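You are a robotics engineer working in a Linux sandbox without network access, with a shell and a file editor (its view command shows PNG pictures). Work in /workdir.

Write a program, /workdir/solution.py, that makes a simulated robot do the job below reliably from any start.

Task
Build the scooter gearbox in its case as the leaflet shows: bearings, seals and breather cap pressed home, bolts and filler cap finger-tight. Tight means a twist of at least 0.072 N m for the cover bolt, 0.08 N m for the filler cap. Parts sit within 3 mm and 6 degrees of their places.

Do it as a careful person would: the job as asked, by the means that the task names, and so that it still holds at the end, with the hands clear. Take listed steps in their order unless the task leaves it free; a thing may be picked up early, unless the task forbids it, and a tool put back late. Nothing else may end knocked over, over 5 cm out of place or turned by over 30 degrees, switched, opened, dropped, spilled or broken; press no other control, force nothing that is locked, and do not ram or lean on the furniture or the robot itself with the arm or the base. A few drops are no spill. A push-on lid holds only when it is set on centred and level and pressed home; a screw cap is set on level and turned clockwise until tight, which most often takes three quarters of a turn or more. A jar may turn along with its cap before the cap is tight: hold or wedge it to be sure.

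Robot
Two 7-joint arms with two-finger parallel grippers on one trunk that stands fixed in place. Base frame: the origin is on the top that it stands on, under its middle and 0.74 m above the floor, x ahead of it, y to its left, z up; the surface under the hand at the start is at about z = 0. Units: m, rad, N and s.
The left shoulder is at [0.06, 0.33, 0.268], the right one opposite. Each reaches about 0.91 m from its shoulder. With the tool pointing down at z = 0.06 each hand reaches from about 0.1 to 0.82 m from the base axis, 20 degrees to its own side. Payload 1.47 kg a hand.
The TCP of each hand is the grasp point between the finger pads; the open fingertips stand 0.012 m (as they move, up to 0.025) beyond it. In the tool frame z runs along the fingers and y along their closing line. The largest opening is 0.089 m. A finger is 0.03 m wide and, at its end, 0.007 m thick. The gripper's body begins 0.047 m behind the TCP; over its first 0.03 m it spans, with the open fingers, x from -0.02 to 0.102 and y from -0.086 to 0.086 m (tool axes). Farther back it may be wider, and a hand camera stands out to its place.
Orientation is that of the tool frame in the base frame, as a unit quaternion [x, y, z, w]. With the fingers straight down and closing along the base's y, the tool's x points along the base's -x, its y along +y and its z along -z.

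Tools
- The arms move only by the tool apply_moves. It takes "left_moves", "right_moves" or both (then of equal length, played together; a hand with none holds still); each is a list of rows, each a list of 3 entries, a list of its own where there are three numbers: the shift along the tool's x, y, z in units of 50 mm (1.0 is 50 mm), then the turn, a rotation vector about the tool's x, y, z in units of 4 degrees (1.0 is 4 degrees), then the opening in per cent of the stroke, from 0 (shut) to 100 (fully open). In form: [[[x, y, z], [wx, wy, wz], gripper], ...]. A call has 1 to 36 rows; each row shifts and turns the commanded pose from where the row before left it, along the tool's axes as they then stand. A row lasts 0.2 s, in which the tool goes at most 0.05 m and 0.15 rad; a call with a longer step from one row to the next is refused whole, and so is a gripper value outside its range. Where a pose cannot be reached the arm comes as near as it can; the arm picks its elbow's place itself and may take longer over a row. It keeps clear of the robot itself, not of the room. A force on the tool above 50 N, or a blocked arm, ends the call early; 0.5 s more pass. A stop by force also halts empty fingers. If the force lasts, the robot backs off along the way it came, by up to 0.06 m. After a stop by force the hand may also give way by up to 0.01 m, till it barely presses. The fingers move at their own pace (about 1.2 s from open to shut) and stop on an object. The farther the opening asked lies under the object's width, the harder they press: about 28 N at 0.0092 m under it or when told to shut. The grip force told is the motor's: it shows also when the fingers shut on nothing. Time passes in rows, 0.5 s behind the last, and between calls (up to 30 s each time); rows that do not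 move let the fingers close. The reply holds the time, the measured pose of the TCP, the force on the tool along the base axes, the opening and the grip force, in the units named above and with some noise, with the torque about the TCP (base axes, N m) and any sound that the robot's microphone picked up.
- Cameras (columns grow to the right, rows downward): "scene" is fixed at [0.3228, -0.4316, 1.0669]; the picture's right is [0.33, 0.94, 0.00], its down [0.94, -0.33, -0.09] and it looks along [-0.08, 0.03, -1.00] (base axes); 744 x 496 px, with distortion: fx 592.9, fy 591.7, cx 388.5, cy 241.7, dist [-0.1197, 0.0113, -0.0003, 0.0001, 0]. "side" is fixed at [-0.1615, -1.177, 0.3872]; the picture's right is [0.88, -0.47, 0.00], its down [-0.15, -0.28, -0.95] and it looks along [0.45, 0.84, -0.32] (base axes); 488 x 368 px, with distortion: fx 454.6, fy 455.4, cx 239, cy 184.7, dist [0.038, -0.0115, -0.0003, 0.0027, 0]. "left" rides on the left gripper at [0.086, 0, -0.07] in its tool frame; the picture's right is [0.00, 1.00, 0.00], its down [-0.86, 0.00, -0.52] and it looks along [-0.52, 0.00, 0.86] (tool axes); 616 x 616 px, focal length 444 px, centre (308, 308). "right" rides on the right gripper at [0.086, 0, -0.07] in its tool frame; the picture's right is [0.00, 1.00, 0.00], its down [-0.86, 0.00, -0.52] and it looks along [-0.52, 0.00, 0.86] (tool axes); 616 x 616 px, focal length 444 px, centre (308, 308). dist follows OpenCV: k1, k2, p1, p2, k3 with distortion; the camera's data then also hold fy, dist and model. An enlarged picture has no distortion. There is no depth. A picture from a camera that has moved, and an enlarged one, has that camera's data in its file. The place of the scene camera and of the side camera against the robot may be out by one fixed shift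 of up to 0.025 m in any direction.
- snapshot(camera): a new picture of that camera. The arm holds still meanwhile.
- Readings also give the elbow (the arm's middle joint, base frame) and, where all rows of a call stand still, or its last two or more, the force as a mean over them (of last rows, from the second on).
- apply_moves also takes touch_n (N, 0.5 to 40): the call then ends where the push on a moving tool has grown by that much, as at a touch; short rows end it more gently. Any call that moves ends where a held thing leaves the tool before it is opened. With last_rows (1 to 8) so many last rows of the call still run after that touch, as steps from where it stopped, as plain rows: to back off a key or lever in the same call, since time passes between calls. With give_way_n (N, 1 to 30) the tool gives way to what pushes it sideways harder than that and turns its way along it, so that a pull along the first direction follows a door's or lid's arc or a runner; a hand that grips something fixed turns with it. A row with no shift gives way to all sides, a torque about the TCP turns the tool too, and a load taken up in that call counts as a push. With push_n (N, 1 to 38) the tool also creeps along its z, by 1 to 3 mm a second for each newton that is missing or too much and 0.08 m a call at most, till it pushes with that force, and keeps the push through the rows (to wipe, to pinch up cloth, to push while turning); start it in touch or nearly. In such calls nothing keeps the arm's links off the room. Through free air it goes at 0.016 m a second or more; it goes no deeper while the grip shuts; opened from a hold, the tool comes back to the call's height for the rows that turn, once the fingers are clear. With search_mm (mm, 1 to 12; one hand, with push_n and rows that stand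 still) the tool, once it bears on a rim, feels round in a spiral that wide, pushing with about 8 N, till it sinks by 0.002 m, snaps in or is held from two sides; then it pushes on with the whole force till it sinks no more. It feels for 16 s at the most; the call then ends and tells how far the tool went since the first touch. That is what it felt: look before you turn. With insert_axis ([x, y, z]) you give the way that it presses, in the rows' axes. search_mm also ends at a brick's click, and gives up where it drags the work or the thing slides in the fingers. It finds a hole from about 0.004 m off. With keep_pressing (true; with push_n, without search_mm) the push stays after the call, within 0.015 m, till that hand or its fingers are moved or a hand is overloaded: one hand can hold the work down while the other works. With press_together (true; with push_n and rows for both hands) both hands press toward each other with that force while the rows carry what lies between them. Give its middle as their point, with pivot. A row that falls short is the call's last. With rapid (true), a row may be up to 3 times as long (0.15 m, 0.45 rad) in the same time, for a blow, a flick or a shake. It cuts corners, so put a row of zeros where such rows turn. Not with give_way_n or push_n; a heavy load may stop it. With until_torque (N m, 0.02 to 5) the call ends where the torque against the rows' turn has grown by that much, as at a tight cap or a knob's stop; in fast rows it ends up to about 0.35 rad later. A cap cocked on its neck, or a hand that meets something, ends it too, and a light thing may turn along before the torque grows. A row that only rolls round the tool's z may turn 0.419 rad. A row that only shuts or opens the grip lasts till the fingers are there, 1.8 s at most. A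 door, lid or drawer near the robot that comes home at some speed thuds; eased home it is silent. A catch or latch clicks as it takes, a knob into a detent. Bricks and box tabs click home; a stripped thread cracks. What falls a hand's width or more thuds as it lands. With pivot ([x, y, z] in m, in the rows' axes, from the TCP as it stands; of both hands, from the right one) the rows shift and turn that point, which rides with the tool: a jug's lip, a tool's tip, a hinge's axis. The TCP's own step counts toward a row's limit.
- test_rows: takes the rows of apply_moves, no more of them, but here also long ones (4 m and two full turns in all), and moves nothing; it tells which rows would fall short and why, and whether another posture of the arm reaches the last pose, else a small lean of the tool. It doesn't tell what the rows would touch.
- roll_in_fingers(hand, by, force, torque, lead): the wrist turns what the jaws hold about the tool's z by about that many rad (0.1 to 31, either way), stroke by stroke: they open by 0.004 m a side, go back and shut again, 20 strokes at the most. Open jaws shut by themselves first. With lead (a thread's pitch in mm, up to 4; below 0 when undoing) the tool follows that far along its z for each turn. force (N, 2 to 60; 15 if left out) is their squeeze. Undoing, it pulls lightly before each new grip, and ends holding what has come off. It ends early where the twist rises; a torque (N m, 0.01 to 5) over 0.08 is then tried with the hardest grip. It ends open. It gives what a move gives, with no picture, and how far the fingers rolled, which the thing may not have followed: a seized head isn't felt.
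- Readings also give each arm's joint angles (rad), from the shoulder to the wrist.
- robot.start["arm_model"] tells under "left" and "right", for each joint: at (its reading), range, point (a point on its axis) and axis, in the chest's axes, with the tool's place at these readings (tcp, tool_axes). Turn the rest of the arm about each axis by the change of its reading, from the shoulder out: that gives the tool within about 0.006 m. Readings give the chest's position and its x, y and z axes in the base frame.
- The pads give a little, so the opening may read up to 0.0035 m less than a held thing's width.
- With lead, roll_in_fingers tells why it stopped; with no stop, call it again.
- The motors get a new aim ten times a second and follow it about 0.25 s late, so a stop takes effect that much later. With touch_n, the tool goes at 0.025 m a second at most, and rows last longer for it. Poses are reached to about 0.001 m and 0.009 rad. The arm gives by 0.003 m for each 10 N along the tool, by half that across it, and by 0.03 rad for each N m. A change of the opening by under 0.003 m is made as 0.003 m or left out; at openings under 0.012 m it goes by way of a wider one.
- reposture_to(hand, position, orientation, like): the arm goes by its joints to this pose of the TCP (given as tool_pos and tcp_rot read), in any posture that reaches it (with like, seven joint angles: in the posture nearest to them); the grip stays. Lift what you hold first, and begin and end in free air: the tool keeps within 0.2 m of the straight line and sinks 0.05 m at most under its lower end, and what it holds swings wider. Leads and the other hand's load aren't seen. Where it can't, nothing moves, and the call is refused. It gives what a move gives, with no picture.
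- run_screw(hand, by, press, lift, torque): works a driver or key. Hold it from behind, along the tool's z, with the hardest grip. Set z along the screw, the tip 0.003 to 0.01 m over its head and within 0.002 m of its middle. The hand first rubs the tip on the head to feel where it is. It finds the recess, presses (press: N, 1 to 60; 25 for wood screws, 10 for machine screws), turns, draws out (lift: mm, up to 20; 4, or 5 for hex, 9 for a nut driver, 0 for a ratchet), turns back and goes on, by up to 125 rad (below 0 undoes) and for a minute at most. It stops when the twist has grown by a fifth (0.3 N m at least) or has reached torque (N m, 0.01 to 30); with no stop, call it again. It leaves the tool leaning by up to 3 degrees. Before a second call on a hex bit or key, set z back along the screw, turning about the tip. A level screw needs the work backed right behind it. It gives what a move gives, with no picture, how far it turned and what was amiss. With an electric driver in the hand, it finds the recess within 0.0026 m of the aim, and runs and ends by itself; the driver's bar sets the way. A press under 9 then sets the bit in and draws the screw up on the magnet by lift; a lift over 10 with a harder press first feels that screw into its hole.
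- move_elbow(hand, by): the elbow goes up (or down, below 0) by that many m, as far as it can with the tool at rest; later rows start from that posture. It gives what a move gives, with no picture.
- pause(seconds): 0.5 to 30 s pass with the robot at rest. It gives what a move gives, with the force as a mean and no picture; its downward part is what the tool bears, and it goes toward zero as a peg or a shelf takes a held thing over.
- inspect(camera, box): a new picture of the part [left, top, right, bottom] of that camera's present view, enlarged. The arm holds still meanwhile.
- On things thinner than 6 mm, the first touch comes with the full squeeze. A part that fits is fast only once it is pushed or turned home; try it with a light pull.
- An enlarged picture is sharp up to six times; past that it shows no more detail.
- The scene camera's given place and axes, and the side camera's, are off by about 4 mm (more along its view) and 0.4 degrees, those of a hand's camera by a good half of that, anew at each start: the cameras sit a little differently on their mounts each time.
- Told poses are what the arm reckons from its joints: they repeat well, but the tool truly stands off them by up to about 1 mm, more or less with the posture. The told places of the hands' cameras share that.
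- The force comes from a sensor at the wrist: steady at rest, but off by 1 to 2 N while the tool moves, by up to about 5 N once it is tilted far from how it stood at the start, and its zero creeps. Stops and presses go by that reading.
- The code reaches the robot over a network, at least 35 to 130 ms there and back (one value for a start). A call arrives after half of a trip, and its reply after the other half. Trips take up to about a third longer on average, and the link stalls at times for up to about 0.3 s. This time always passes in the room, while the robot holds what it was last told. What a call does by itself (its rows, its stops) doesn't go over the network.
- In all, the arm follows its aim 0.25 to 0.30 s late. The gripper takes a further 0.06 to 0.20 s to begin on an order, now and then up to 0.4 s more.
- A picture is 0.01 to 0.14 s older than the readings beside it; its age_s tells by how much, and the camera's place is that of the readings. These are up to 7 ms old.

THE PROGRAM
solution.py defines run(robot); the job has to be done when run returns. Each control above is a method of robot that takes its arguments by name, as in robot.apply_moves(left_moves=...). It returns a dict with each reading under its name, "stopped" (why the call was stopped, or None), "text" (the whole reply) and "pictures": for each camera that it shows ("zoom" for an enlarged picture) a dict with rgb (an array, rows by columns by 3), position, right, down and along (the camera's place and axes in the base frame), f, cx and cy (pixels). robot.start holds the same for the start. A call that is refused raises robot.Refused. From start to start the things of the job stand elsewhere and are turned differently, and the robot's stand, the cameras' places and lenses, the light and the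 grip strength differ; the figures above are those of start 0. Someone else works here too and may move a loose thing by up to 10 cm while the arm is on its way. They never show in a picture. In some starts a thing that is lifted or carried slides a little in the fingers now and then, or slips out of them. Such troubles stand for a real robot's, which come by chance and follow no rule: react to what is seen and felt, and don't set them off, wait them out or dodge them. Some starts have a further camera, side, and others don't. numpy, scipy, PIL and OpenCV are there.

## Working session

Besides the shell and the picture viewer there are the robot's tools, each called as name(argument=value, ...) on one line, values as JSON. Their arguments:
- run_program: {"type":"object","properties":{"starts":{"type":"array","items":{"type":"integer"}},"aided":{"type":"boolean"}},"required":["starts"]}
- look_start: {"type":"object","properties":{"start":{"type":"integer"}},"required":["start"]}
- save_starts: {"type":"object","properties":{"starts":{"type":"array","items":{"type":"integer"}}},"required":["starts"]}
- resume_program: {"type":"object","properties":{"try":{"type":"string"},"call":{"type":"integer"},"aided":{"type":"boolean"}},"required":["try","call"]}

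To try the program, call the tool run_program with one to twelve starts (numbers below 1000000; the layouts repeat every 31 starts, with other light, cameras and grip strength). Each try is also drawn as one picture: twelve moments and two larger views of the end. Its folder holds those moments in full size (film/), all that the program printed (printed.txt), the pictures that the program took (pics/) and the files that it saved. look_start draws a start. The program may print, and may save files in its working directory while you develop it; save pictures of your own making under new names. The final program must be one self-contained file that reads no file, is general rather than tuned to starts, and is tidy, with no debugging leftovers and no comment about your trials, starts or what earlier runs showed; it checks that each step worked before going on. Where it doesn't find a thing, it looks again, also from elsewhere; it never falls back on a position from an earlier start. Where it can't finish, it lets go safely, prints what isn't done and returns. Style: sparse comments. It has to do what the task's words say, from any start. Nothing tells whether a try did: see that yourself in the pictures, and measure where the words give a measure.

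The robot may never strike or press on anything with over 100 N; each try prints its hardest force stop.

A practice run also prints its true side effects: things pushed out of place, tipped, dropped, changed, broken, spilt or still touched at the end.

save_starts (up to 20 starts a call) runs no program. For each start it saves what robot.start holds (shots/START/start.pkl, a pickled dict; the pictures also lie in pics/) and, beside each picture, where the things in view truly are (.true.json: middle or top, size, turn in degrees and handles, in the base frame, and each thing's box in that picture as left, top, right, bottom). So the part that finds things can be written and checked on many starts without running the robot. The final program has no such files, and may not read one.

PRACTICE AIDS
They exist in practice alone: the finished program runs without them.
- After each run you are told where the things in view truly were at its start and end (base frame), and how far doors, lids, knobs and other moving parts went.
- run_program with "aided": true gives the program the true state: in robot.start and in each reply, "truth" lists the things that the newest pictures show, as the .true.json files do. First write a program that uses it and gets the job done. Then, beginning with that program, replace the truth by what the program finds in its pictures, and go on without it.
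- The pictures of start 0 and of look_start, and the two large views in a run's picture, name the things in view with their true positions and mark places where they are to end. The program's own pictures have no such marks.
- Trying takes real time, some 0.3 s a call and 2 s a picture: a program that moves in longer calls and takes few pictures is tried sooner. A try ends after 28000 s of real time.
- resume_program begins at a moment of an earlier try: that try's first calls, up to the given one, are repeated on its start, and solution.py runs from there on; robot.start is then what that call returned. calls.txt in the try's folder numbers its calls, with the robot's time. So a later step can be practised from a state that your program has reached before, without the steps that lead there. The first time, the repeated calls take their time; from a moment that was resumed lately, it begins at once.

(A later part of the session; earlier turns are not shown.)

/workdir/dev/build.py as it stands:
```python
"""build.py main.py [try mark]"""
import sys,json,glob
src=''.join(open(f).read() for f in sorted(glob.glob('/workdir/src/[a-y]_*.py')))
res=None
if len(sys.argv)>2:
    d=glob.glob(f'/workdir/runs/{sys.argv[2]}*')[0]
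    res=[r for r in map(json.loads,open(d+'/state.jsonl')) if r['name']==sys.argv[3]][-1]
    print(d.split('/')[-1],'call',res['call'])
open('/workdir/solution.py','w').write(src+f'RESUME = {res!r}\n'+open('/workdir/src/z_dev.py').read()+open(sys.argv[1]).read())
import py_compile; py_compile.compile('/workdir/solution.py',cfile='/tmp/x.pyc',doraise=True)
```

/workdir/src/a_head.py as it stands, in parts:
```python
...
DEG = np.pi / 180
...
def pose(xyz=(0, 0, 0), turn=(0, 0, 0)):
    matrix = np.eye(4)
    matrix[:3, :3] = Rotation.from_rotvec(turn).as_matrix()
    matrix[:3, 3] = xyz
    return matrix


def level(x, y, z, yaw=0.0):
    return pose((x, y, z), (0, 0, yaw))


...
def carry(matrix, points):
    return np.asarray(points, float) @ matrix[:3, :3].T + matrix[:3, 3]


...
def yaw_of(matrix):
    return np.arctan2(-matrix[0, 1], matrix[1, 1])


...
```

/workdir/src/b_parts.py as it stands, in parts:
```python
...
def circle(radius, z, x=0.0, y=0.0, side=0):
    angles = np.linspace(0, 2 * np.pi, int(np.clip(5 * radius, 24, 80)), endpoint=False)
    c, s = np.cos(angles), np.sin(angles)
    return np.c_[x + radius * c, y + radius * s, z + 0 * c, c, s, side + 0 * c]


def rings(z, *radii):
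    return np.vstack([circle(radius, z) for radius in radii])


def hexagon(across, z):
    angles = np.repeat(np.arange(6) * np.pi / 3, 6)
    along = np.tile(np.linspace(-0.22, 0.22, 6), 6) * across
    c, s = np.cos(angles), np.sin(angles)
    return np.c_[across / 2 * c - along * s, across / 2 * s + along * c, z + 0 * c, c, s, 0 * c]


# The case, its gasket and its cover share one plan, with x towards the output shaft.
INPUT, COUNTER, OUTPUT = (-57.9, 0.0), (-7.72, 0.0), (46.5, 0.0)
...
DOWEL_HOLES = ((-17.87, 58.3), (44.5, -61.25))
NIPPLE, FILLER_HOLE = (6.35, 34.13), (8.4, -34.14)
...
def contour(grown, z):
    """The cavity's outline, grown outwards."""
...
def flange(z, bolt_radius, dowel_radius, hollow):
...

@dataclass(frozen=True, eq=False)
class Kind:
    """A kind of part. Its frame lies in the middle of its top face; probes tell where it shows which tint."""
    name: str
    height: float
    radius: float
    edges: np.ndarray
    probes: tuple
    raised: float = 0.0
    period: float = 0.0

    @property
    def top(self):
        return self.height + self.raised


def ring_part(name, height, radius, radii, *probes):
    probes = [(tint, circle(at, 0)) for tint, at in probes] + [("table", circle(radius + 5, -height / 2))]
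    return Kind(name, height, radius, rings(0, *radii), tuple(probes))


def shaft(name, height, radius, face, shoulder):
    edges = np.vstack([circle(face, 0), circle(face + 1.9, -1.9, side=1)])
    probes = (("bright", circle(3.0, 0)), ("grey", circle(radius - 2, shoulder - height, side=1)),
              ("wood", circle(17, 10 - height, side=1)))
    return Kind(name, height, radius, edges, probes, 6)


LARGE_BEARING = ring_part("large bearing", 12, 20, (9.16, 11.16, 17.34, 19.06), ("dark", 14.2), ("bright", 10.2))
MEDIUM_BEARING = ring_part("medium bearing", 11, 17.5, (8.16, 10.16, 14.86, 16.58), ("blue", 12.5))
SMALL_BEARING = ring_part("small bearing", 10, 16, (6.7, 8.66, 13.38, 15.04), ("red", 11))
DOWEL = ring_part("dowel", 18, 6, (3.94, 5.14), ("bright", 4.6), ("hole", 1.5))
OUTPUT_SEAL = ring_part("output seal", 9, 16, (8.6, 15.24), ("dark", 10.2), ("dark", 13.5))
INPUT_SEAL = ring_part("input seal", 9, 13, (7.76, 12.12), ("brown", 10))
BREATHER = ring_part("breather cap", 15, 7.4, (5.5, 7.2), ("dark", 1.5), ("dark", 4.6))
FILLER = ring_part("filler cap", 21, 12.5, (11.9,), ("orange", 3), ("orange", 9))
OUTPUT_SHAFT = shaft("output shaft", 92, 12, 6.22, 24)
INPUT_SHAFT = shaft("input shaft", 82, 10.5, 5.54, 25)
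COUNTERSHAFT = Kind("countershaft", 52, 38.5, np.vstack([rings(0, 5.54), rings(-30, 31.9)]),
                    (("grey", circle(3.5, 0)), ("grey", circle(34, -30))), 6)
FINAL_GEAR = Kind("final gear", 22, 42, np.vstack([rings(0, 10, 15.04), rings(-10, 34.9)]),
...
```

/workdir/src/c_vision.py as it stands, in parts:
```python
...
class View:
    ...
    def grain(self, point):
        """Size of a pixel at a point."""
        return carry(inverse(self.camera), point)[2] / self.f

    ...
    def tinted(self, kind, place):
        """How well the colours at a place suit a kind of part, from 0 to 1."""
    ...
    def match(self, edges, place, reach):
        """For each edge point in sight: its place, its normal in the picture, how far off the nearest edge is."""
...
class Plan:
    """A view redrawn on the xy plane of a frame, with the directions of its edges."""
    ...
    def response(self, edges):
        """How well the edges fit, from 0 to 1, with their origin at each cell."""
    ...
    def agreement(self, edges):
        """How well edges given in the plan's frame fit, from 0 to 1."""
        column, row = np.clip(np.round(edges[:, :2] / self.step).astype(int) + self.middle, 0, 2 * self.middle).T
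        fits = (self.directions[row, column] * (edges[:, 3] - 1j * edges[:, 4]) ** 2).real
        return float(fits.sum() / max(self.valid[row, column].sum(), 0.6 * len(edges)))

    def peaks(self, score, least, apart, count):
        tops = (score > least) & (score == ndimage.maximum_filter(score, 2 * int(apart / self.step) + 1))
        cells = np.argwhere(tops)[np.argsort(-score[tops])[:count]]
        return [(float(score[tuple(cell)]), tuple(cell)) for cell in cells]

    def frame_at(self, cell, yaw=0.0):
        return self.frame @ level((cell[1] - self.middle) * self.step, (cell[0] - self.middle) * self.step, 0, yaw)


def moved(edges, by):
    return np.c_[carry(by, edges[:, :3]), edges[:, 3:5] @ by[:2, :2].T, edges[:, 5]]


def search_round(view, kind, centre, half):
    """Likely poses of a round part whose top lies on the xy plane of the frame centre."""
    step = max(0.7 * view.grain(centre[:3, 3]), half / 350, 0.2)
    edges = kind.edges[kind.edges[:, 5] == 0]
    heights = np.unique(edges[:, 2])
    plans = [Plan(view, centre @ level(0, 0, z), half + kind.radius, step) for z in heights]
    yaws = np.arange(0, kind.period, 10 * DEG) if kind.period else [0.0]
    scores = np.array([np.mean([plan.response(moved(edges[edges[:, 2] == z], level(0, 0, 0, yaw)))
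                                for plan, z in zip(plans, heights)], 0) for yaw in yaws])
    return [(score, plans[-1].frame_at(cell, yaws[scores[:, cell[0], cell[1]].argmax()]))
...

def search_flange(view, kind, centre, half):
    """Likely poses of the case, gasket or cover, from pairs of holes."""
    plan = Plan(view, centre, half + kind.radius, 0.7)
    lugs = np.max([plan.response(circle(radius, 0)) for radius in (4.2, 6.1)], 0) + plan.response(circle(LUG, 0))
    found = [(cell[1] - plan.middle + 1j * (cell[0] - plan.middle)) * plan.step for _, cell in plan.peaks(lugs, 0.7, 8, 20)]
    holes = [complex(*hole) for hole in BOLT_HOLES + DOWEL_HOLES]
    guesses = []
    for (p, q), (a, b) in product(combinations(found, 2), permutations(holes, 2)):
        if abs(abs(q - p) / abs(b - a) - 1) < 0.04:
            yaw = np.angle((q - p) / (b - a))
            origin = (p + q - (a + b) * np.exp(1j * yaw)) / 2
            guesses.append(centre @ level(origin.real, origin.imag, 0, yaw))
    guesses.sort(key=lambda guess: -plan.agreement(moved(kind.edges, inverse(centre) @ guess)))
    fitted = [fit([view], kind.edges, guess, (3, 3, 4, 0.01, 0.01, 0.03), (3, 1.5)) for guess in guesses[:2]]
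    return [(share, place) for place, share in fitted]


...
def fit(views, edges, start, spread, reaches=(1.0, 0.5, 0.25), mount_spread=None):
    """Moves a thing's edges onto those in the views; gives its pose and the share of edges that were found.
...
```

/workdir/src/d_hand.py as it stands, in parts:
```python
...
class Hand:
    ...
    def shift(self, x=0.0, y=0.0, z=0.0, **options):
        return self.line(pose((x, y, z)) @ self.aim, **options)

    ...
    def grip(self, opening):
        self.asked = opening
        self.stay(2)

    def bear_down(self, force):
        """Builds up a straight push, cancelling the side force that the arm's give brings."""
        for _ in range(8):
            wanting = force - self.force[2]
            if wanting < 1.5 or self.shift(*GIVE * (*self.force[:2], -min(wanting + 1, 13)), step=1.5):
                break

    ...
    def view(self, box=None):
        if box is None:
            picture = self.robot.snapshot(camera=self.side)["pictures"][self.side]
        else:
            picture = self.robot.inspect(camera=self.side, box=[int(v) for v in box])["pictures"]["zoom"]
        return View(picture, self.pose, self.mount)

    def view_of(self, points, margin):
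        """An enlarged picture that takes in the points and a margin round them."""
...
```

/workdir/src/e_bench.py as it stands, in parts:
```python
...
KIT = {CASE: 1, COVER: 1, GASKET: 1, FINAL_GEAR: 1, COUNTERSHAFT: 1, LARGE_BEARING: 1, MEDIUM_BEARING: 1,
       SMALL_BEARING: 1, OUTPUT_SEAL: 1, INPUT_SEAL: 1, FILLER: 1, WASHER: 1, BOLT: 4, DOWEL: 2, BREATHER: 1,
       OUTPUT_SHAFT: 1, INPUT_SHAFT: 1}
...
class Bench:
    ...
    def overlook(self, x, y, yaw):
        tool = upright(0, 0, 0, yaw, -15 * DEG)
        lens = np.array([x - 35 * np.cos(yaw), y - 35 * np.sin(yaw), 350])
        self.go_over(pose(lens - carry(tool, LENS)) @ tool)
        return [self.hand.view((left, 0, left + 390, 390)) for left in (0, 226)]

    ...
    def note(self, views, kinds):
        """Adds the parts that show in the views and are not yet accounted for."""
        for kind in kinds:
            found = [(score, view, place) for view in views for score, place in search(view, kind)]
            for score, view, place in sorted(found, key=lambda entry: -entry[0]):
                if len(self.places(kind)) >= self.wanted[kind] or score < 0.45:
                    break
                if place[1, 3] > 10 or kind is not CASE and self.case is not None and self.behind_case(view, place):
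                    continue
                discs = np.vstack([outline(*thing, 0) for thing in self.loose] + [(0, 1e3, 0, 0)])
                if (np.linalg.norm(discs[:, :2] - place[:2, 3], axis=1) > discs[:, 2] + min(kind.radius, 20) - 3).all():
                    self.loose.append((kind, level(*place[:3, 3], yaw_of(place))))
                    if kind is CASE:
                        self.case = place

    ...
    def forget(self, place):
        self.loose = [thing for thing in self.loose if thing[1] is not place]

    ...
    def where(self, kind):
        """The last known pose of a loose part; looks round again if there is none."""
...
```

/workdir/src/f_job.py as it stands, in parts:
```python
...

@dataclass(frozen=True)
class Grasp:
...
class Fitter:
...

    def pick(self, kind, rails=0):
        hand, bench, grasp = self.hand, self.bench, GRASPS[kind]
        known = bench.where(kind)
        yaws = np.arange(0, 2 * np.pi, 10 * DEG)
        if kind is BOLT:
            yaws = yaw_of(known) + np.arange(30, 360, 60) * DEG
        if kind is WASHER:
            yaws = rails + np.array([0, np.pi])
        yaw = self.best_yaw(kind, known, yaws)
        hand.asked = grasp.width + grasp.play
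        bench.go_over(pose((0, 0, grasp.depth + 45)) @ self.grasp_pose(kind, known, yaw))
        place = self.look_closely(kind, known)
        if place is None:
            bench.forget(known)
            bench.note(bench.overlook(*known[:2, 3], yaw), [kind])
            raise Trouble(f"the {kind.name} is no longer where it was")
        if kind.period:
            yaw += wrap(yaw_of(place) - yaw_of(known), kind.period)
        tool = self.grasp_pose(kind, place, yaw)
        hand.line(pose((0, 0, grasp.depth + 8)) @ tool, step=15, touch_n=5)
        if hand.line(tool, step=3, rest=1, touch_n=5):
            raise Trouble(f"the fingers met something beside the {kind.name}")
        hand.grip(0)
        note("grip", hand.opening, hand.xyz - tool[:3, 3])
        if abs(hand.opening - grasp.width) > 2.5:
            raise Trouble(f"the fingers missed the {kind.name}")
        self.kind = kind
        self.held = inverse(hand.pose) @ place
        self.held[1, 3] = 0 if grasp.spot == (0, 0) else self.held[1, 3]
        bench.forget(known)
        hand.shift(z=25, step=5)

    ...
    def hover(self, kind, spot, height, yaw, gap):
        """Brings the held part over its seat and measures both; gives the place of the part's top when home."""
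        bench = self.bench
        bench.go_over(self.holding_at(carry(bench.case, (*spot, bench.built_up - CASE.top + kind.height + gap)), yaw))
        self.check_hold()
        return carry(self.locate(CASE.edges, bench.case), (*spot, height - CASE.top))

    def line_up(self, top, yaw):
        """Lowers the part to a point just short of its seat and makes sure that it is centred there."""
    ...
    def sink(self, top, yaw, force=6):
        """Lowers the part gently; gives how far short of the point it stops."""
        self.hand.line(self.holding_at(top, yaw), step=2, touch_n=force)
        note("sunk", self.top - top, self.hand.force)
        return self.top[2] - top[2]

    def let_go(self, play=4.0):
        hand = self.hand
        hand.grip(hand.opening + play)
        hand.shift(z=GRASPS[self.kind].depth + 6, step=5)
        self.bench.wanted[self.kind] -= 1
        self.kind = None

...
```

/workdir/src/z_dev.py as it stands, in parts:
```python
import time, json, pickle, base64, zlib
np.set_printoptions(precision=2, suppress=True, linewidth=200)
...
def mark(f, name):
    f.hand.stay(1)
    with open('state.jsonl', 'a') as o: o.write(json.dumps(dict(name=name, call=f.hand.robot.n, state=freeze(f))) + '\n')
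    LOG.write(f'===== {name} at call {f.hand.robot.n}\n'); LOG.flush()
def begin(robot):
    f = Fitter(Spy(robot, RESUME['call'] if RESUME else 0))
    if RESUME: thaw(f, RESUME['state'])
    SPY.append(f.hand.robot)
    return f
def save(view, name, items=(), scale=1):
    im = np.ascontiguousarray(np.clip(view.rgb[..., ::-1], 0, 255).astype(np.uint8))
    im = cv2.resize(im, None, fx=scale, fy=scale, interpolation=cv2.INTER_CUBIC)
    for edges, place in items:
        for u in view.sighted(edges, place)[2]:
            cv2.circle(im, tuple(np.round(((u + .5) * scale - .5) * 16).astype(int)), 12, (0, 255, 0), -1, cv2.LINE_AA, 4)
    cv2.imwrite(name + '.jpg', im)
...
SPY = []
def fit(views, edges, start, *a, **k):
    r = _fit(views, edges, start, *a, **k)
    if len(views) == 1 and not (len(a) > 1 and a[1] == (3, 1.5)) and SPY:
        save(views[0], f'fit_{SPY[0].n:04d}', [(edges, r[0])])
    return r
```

View /tmp/t.jpg

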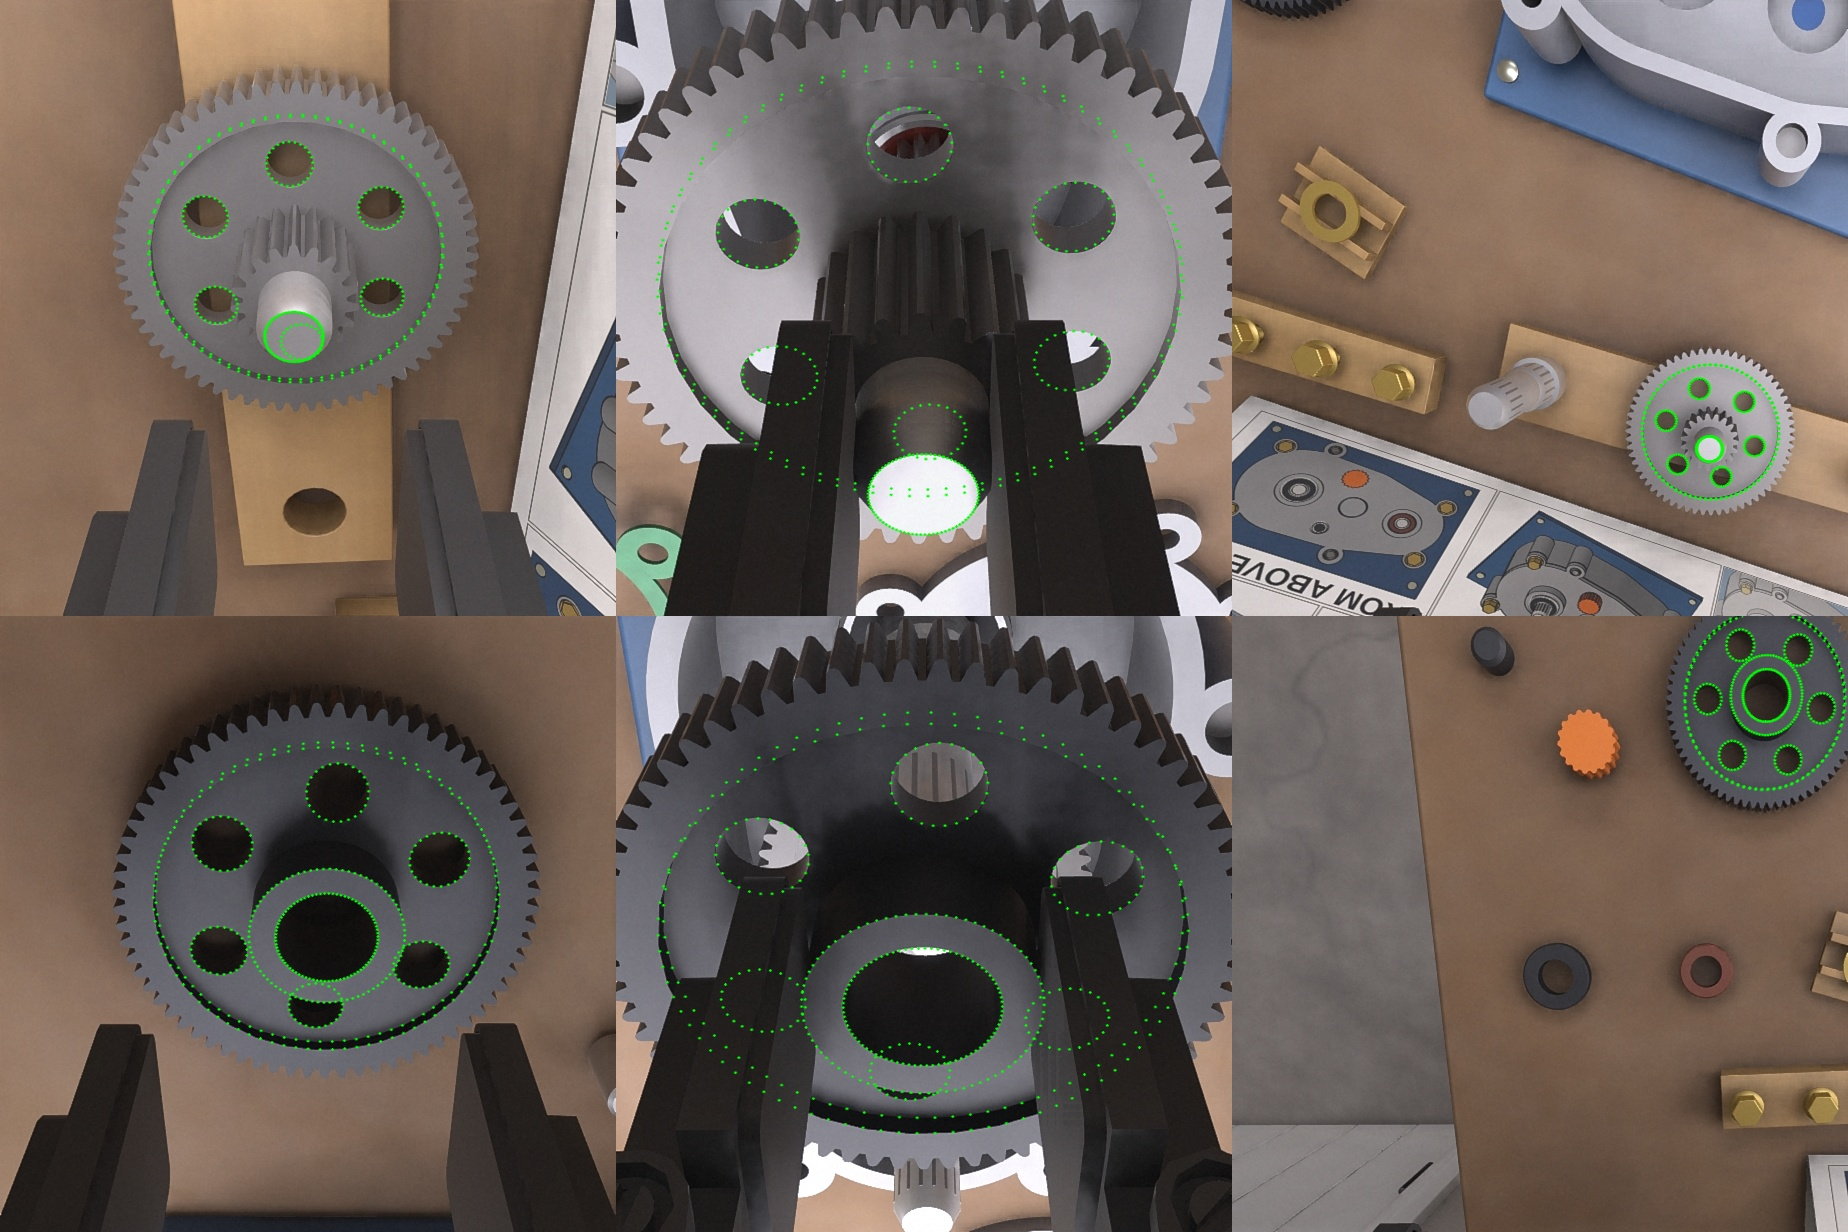

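```bash
cd /workdir; python - <<'EOF'
s=open('src/b_parts.py').read()
i=s.index('def hexagon'); j=s.index('# The case, its gasket')
s=s[:i]+'''def moved(edges, by):
    return np.c_[carry(by, edges[:, :3]), edges[:, 3:5] @ by[:2, :2].T, edges[:, 5]]


def repeated(edges, count):
    return np.vstack([moved(edges, level(0, 0, 0, 2 * np.pi * i / count)) for i in range(count)])


def straight(x, y_from, y_to, z):
    return np.linspace((x, y_from, z, 1, 0, 0), (x, y_to, z, 1, 0, 0), 8)


'''+s[j:]
i=s.index('@dataclass')
s=s[:i]+'''@dataclass(frozen=True, eq=False)
class Kind:
    """A kind of part; its frame lies in the middle of its top face.

    It is searched for by its rims and by the tints at its probes, and measured by its edges, which repeat
    with the period. It lies raised above the table if it comes on a stand.
    """
    name: str
    height: float
    radius: float
    rims: np.ndarray
    probes: tuple
    edges: np.ndarray
    period: float = 0.0
    raised: float = 0.0

    @property
    def top(self):
        return self.height + self.raised


def ring_part(name, height, radius, radii, *probes):
    probes = [(tint, circle(at, 0)) for tint, at in probes] + [("table", circle(radius + 5, -height / 2))]
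    return Kind(name, height, radius, rings(0, *radii), tuple(probes), rings(0, *radii))


def shaft(name, height, radius, face, *steps):
    probes = (("bright", circle(3.0, 0)), ("grey", circle(radius - 2, 24 - height, side=1)),
              ("wood", circle(17, 10 - height, side=1)))
    edges = np.vstack([circle(face, 0)] + [circle(*step, side=1) for step in steps])
    return Kind(name, height, radius, circle(face, 0), probes, edges, raised=6)


def gear(name, height, radius, hub, recess, hole, raised):
    probes = (("grey", circle(hub[-1] - 2.5, 0)), ("grey", circle(recess[0] + 2, recess[1])))
    edges = np.vstack([rings(0, *hub), repeated(circle(*hole), 6)])
    return Kind(name, height, radius, np.vstack([rings(0, *hub), circle(*recess)]), probes, edges, 60 * DEG, raised)


def flange_part(name, height, holes, hollow, tint, raised=0.0, more=np.zeros((0, 6))):
    edges = flange(0, *holes, hollow)
    return Kind(name, height, 105, edges, ((tint, contour(3, 0)),), np.vstack([edges, more]), 360 * DEG, raised)


LARGE_BEARING = ring_part("large bearing", 12, 20, (9.16, 11.16, 17.34, 19.06), ("dark", 14.2), ("bright", 10.2))
MEDIUM_BEARING = ring_part("medium bearing", 11, 17.5, (8.16, 10.16, 14.86, 16.58), ("blue", 12.5))
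SMALL_BEARING = ring_part("small bearing", 10, 16, (6.7, 8.66, 13.38, 15.04), ("red", 11))
DOWEL = ring_part("dowel", 18, 6, (3.94, 5.14), ("bright", 4.6), ("hole", 1.5))
OUTPUT_SEAL = ring_part("output seal", 9, 16, (8.6, 15.24), ("dark", 10.2), ("dark", 13.5))
INPUT_SEAL = ring_part("input seal", 9, 13, (7.76, 12.12), ("brown", 10))
BREATHER = ring_part("breather cap", 15, 7.4, (5.5, 7.2), ("dark", 1.5), ("dark", 4.6))
FILLER = ring_part("filler cap", 21, 12.5, (11.9,), ("orange", 3), ("orange", 9))
OUTPUT_SHAFT = shaft("output shaft", 92, 12, 6.22, (9.75, -68), (12, -68), (12, -84))
INPUT_SHAFT = shaft("input shaft", 82, 10.5, 5.54, (7.35, -57))
COUNTERSHAFT = gear("countershaft", 52, 39, (5.56,), (31.9, -31), (4.88, -33.7, 22.0), 6)
FINAL_GEAR = gear("final gear", 22, 43, (9.87, 15.02), (34.85, -10), (5.93, -12.55, 24.95), 0)
WASHER = Kind("thrust washer", 2, 13, rings(0, 7.7, 13), (("yellow", circle(10.3, 0)), ("hole", circle(3, 0))),
              rings(0, 7.7, 13), raised=14)
RAILS = repeated(np.vstack([straight(x, side * 13, side * 19, -2) for x in (7, 11.2) for side in (1, -1)]), 2)
BOLT = Kind("bolt", 36, 8.5, circle(6.8, 0), (("yellow", circle(4, 0)), ("yellow", circle(7, -9))),
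            np.vstack([repeated(straight(6.5, -3, 3, 0), 6), circle(8.5, -11, side=1)]), 60 * DEG)
CASE = flange_part("case", 63.7, (4.05, 6.06), True, "grey")
GASKET = flange_part("gasket", 2, (4.5, 6.3), True, "green", 12)
COVER = flange_part("cover", 6, (4.48, 6.24), False, "grey", more=np.vstack(
    [circle(radius, 12, *centre) for centre, radii in ((INPUT, (13.17, 18.1)), (OUTPUT, (16.19, 21.12)))
     for radius in radii] + [circle(6.08, 3, *FILLER_HOLE)]))


'''
open('src/b_parts.py','w').write(s)

s=open('src/c_vision.py').read()
i=s.index('def moved('); j=s.index('def search_flange')
s=s[:i]+'''def best_turn(view, edges, place, period):
    """Turns a pose about its axis to where the edges fit best; gives how well they do, and the pose."""
    count = int(period * np.linalg.norm(edges[:, :2], axis=1).max()) + 3
    places = [place @ level(0, 0, 0, period * i / count) for i in range(count)]
    return max(((float(np.mean([0, *view.match(edges, turned, 0.7)[3]])), turned) for turned in places),
               key=lambda entry: entry[0])


def search_round(view, kind, centre, half):
    """Likely poses of a round part whose top lies on the xy plane of the frame centre."""
    step = max(0.7 * view.grain(centre[:3, 3]), half / 350, 0.2)
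    heights = np.unique(kind.rims[:, 2])
    plans = [Plan(view, centre @ level(0, 0, z), half + kind.radius, step) for z in heights]
    scores = np.mean([plan.response(kind.rims[kind.rims[:, 2] == z]) for plan, z in zip(plans, heights)], 0)
    guesses = [(score, plans[-1].frame_at(cell)) for score, cell in plans[-1].peaks(scores, 0.3, 4, 80)]
    if kind.period:
        return [best_turn(view, kind.edges, place, kind.period) for _, place in guesses if view.tinted(kind, place) > 0.4]
    return guesses


'''+s[j:]
s=s.replace("plan.agreement(moved(kind.edges,","plan.agreement(moved(kind.rims,")
s=s.replace('''    def frame_at(self, cell, yaw=0.0):
        return self.frame @ level((cell[1] - self.middle) * self.step, (cell[0] - self.middle) * self.step, 0, yaw)''','''    def frame_at(self, cell):
        return self.frame @ level((cell[1] - self.middle) * self.step, (cell[0] - self.middle) * self.step, 0)''')
open('src/c_vision.py','w').write(s)

s=open('src/f_job.py').read()
s=s.replace("def pick(self, kind, rails=0):","def pick(self, kind):")
s=s.replace("        if kind.period:\n            yaw += wrap","        if kind is BOLT:\n            yaw += wrap")
s=s.replace('''        if kind is WASHER:
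            yaws = rails + np.array([0, np.pi])
''','''        if kind is WASHER:
            yaws = yaw_of(known) + np.array([90, 270]) * DEG
''')
s=s.replace("        hand.grip(0)\n        note(\"grip\"","        dev_reference(self, kind, place)\n        hand.grip(0)\n        note(\"grip\"")
open('src/f_job.py','w').write(s)
s=open('src/e_bench.py').read()
s=s.replace('''                    self.loose.append((kind, level(*place[:3, 3], yaw_of(place))))
''','''                    if kind is WASHER:
                        place = best_turn(view, RAILS, place, np.pi)[1]
                    self.loose.append((kind, level(*place[:3, 3], yaw_of(place))))
''')
open('src/e_bench.py','w').write(s)
s=open('src/z_dev.py').read()
s+='''def keep(view, name, **more):
    with open(f'{name}.pkl', 'wb') as o:
        pickle.dump(dict(jpg=cv2.imencode('.png', view.rgb[..., ::-1].astype(np.uint8))[1].tobytes(), told=view.told, f=view.f, centre=view.centre, tool=view.tool, mount=view.mount.copy(), **more), o)
def dev_reference(f, kind, place):
    v = f.hand.view_of(carry(place, kind.edges[:, :3]), 5)
    keep(v, f'ref_{SPY[0].n:04d}', kind=kind.name, place=place)
    r, share = fit([v], kind.edges, place, (1, 1, 1, 0.02, 0.02, 0.05 if kind.period else 1e-3))
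    note('ref', r[:3, 3] - place[:3, 3], r[:2, 2] / DEG, share)
'''
s=s.replace("        save(views[0], f'fit_{SPY[0].n:04d}', [(edges, r[0])])\n","        save(views[0], f'fit_{SPY[0].n:04d}', [(edges, r[0])])\n        with open('fits.jsonl', 'a') as o: o.write(json.dumps(dict(n=SPY[0].n, kind=[k.name for k in KIT if k.edges is edges], by=sys._getframe(1).f_code.co_name, start=start.tolist(), found=r[0].tolist(), share=r[1], told=views[0].told.tolist(), tool=views[0].tool.tolist(), mount=views[0].mount.tolist())) + '\\n')\n")
s=s.replace("import time, json,","import sys, time, json,")
i=s.index('def keep('); j=s.index('def dev_reference'); s=s[:i]+s[j:]
s=s.replace("    keep(v, f'ref_{SPY[0].n:04d}', kind=kind.name, place=place)\n","")
open('src/z_dev.py','w').write(s)
EOF
python dev/t1.py 20 | cut -c1-150
cat > dev/m2.py <<'EOF'
def rest(f, kind, seat):
    hand = f.hand
    hand.shift(z=30); v = hand.view_of(carry(level(*seat), kind.edges[:, :3]), 10)
    g = level(*seat)
    if kind.period: g = best_turn(v, kind.edges, g, kind.period)[1]
    r = fit([v], kind.edges, g, (2, 2, 1, .02, .02, .05 if kind.period else .001), (2, 1, .5, .25))
    note('rest', r[0][:3, 3] - seat, r[0][:2, 2] / DEG, r[1])
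def seat_test(f, seat, yaw):
    hand = f.hand
    f.sink(seat + (0, 0, -4), yaw)
    for n in (1, 4):
        hand.bear_down(n); note('bear', f.top - seat, hand.force)
    hand.shift(z=1.5)
    hand.view()
def run(robot):
    f = begin(robot); hand, bench = f.hand, f.bench
    bench.forget(bench.where(WASHER)); bench.forget(bench.where(COUNTERSHAFT)); bench.forget(bench.where(FINAL_GEAR))
    bench.note(bench.overlook(350, -600, 0) + bench.overlook(390, -410, 20 * DEG), [WASHER, COUNTERSHAFT, FINAL_GEAR])
    for kind, spot, turn, z in ((OUTPUT_SHAFT, OUTPUT, 180, 112), (INPUT_SHAFT, INPUT, 0, 100), (COUNTERSHAFT, COUNTER, 180, 71), (FINAL_GEAR, OUTPUT, 180, 66), (WASHER, COUNTER, 180, 61)):
        f.pick(kind)
        yaw = yaw_of(bench.case) + turn * DEG
        seat = f.hover(kind, spot, z, yaw, 10)
        mark(f, kind.name + ' above')
        f.line_up(seat + (0, 0, {COUNTERSHAFT: 20, FINAL_GEAR: 70, WASHER: 15}.get(kind, 11)), yaw)
        seat_test(f, seat, yaw)
        f.let_go(6)
        rest(f, kind, seat)
        bench.built_up = 112
        mark(f, kind.name)
    for spot in DOWEL_HOLES:
        kind = DOWEL
        f.pick(kind)
        yaw = yaw_of(bench.case) + (90 if spot[1] < 0 else 270) * DEG + 15 * DEG
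        seat = f.hover(kind, spot, 73, yaw, 10)
        f.line_up(seat + (0, 0, 11), yaw)
        seat_test(f, seat, yaw)
        f.let_go(6)
        hand.snapped = False
        hand.grip(0); hand.shift(z=-16, step=1.5, touch_n=4); note('tips', hand.tips - seat[2])
        for n in (5, 12, 20):
            hand.bear_down(n); note('tips', hand.tips - seat[2], hand.force)
        hand.shift(z=15, step=5)
        rest(f, kind, seat)
        mark(f, kind.name + str(spot[1] > 0))
EOF
python dev/build.py dev/m2.py 010 'large bearing'
```

```text
20 | large bearing | 0.94 v0 56,-749 d4
20 | medium bearing | 0.98 v1 31,-606 d1
20 | small bearing | 0.99 v1 102,-501 d0
20 | output shaft | 0.98 v3 365,-510 d1 | 0.96 v4 367,-512 d2 | 0.96 v5 367,-512 d2 | 0.37 v7 267,-142 d382 | 0.36 v3 298,-637 d143 | 0.36 v4 502,-469
20 | input shaft | 0.92 v4 442,-356 d4 | 0.59 v3 365,-504 d163 | 0.58 v5 368,-515 d172 | 0.58 v4 368,-514 d172 | 0.46 v4 489,-344 d52 | 0.37 v4 491,-3
20 | countershaft | 0.90 v4 404,-435 d3 | 0.88 v5 404,-435 d2 | 0.36 v4 535,-427 d133 | 0.35 v4 506,-331 d147 | 0.34 v4 528,-472 d131 | 0.34 v1 222,-5
20 | final gear | 0.89 v3 265,-651 d1 | 0.89 v2 265,-651 d1 | 0.42 v4 408,-434 d259 | 0.42 v2 270,-651 d6 | 0.42 v7 209,-179 d474 | 0.37 v8 209,-177 d
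20 | thrust washer | 0.98 v3 359,-601 d1
20 | dowel | 0.93 v1 179,-614 d1 | 0.92 v0 179,-614 d1 | 0.87 v0 183,-738 d3 | 0.58 v7 250,-225 d396 | 0.40 v7 267,-55 d566
20 | bolt | 0.78 v3 442,-706 d1 | 0.78 v2 450,-742 d3 | 0.73 v2 442,-706 d1 | 0.72 v2 434,-670 d1 | 0.68 v3 434,-670 d1 | 0.68 v2 427,-636 d2 | 0.67 v
20 | output seal | 0.82 v2 341,-730 | 0.41 v3 341,-730 | 0.35 v0 56,-745
20 | input seal | 0.89 v2 344,-658 | 0.89 v3 344,-658
20 | breather cap | 0.64 v0 212,-726 | 0.60 v1 211,-726
20 | filler cap | 0.65 v0 123,-696 | 0.58 v1 124,-696
20 | case | 0.99 v1 240,-432 | 0.93 v5 242,-431 | 0.93 v5 242,-431
20 | gasket | 0.94 v7 398,-175 d4 | 0.94 v7 398,-175 d4 | 0.92 v6 398,-175 d3 | 0.92 v6 398,-175 d3
20 | cover | 1.00 v9 215,-132 d3 | 1.00 v9 215,-132 d3 | 0.98 v7 215,-133 d2 | 0.98 v7 215,-133 d2 | 0.94 v8 215,-132 d3 | 0.94 v8 215,-132 d3
32.820481300354004
010_start0 call 127
```

resume_program(try="010_start0", call=127)

```text
start 0: the program ran to its end; ended at 481 s after 229 calls; force stops 0; side effects: none; picture: runs/012_start0/film.png
truly, at the start (base frame, m): input shaft middle [0.417, -0.317, 0.047], turned -87.0 degrees; countershaft middle [0.422, -0.402, 0.032], turned -87.0 degrees; output shaft middle [0.427, -0.487, 0.052], turned -87.0 degrees; final gear middle [0.273, -0.648, 0.011], turned -94.0 degrees; thrust washer middle [0.386, -0.597, 0.015], turned -106.0 degrees; hollow dowel middle [0.116, -0.6, 0.009], turned -68.0 degrees; hollow dowel middle [0.203, -0.604, 0.009], turned -57.0 degrees; case gasket middle [0.375, -0.154, 0.013], turned -97.0 degrees; gearbox cover middle [0.176, -0.138, 0.009], turned -68.0 degrees; small ball bearing middle [0.156, -0.641, 0.005], turned -98.0 degrees; medium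 ball bearing middle [0.157, -0.718, 0.006], turned -82.0 degrees; large ball bearing middle [0.07, -0.696, 0.006], turned -77.0 degrees; cover bolt middle [0.448, -0.548, 0.018], turned -88.0 degrees; cover bolt middle [0.45, -0.584, 0.018], turned -88.0 degrees; cover bolt middle [0.451, -0.62, 0.018], turned -88.0 degrees; cover bolt middle [0.452, -0.656, 0.018], turned -88.0 degrees
truly, at the end (base frame, m): input shaft middle [0.24, -0.373, 0.059], turned 93.0 degrees; countershaft middle [0.24, -0.425, 0.052], turned 94.0 degrees; output shaft middle [0.24, -0.482, 0.067], turned -16.0 degrees; final gear middle [0.24, -0.482, 0.063], turned -91.0 degrees; thrust washer middle [0.238, -0.417, 0.063], turned -134.0 degrees; hollow dowel middle [0.298, -0.413, 0.068], turned 37.0 degrees; hollow dowel middle [0.177, -0.475, 0.07], turned 120.0 degrees; case gasket middle [0.375, -0.154, 0.013], turned -97.0 degrees; gearbox cover middle [0.176, -0.138, 0.009], turned -68.0 degrees; small ball bearing middle [0.24, -0.373, 0.021], turned -142.0 degrees; medium ball bearing middle [0.24, -0.423, 0.022], turned 108.0 degrees; large ball bearing middle [0.24, -0.477, 0.022], turned -78.0 degrees; cover bolt middle [0.448, -0.548, 0.018], turned -88.0 degrees; cover bolt middle [0.45, -0.584, 0.018], turned -88.0 degrees; cover bolt middle [0.451, -0.62, 0.018], turned -88.0 degrees; cover bolt middle [0.452, -0.656, 0.018], turned -88.0 degrees
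```

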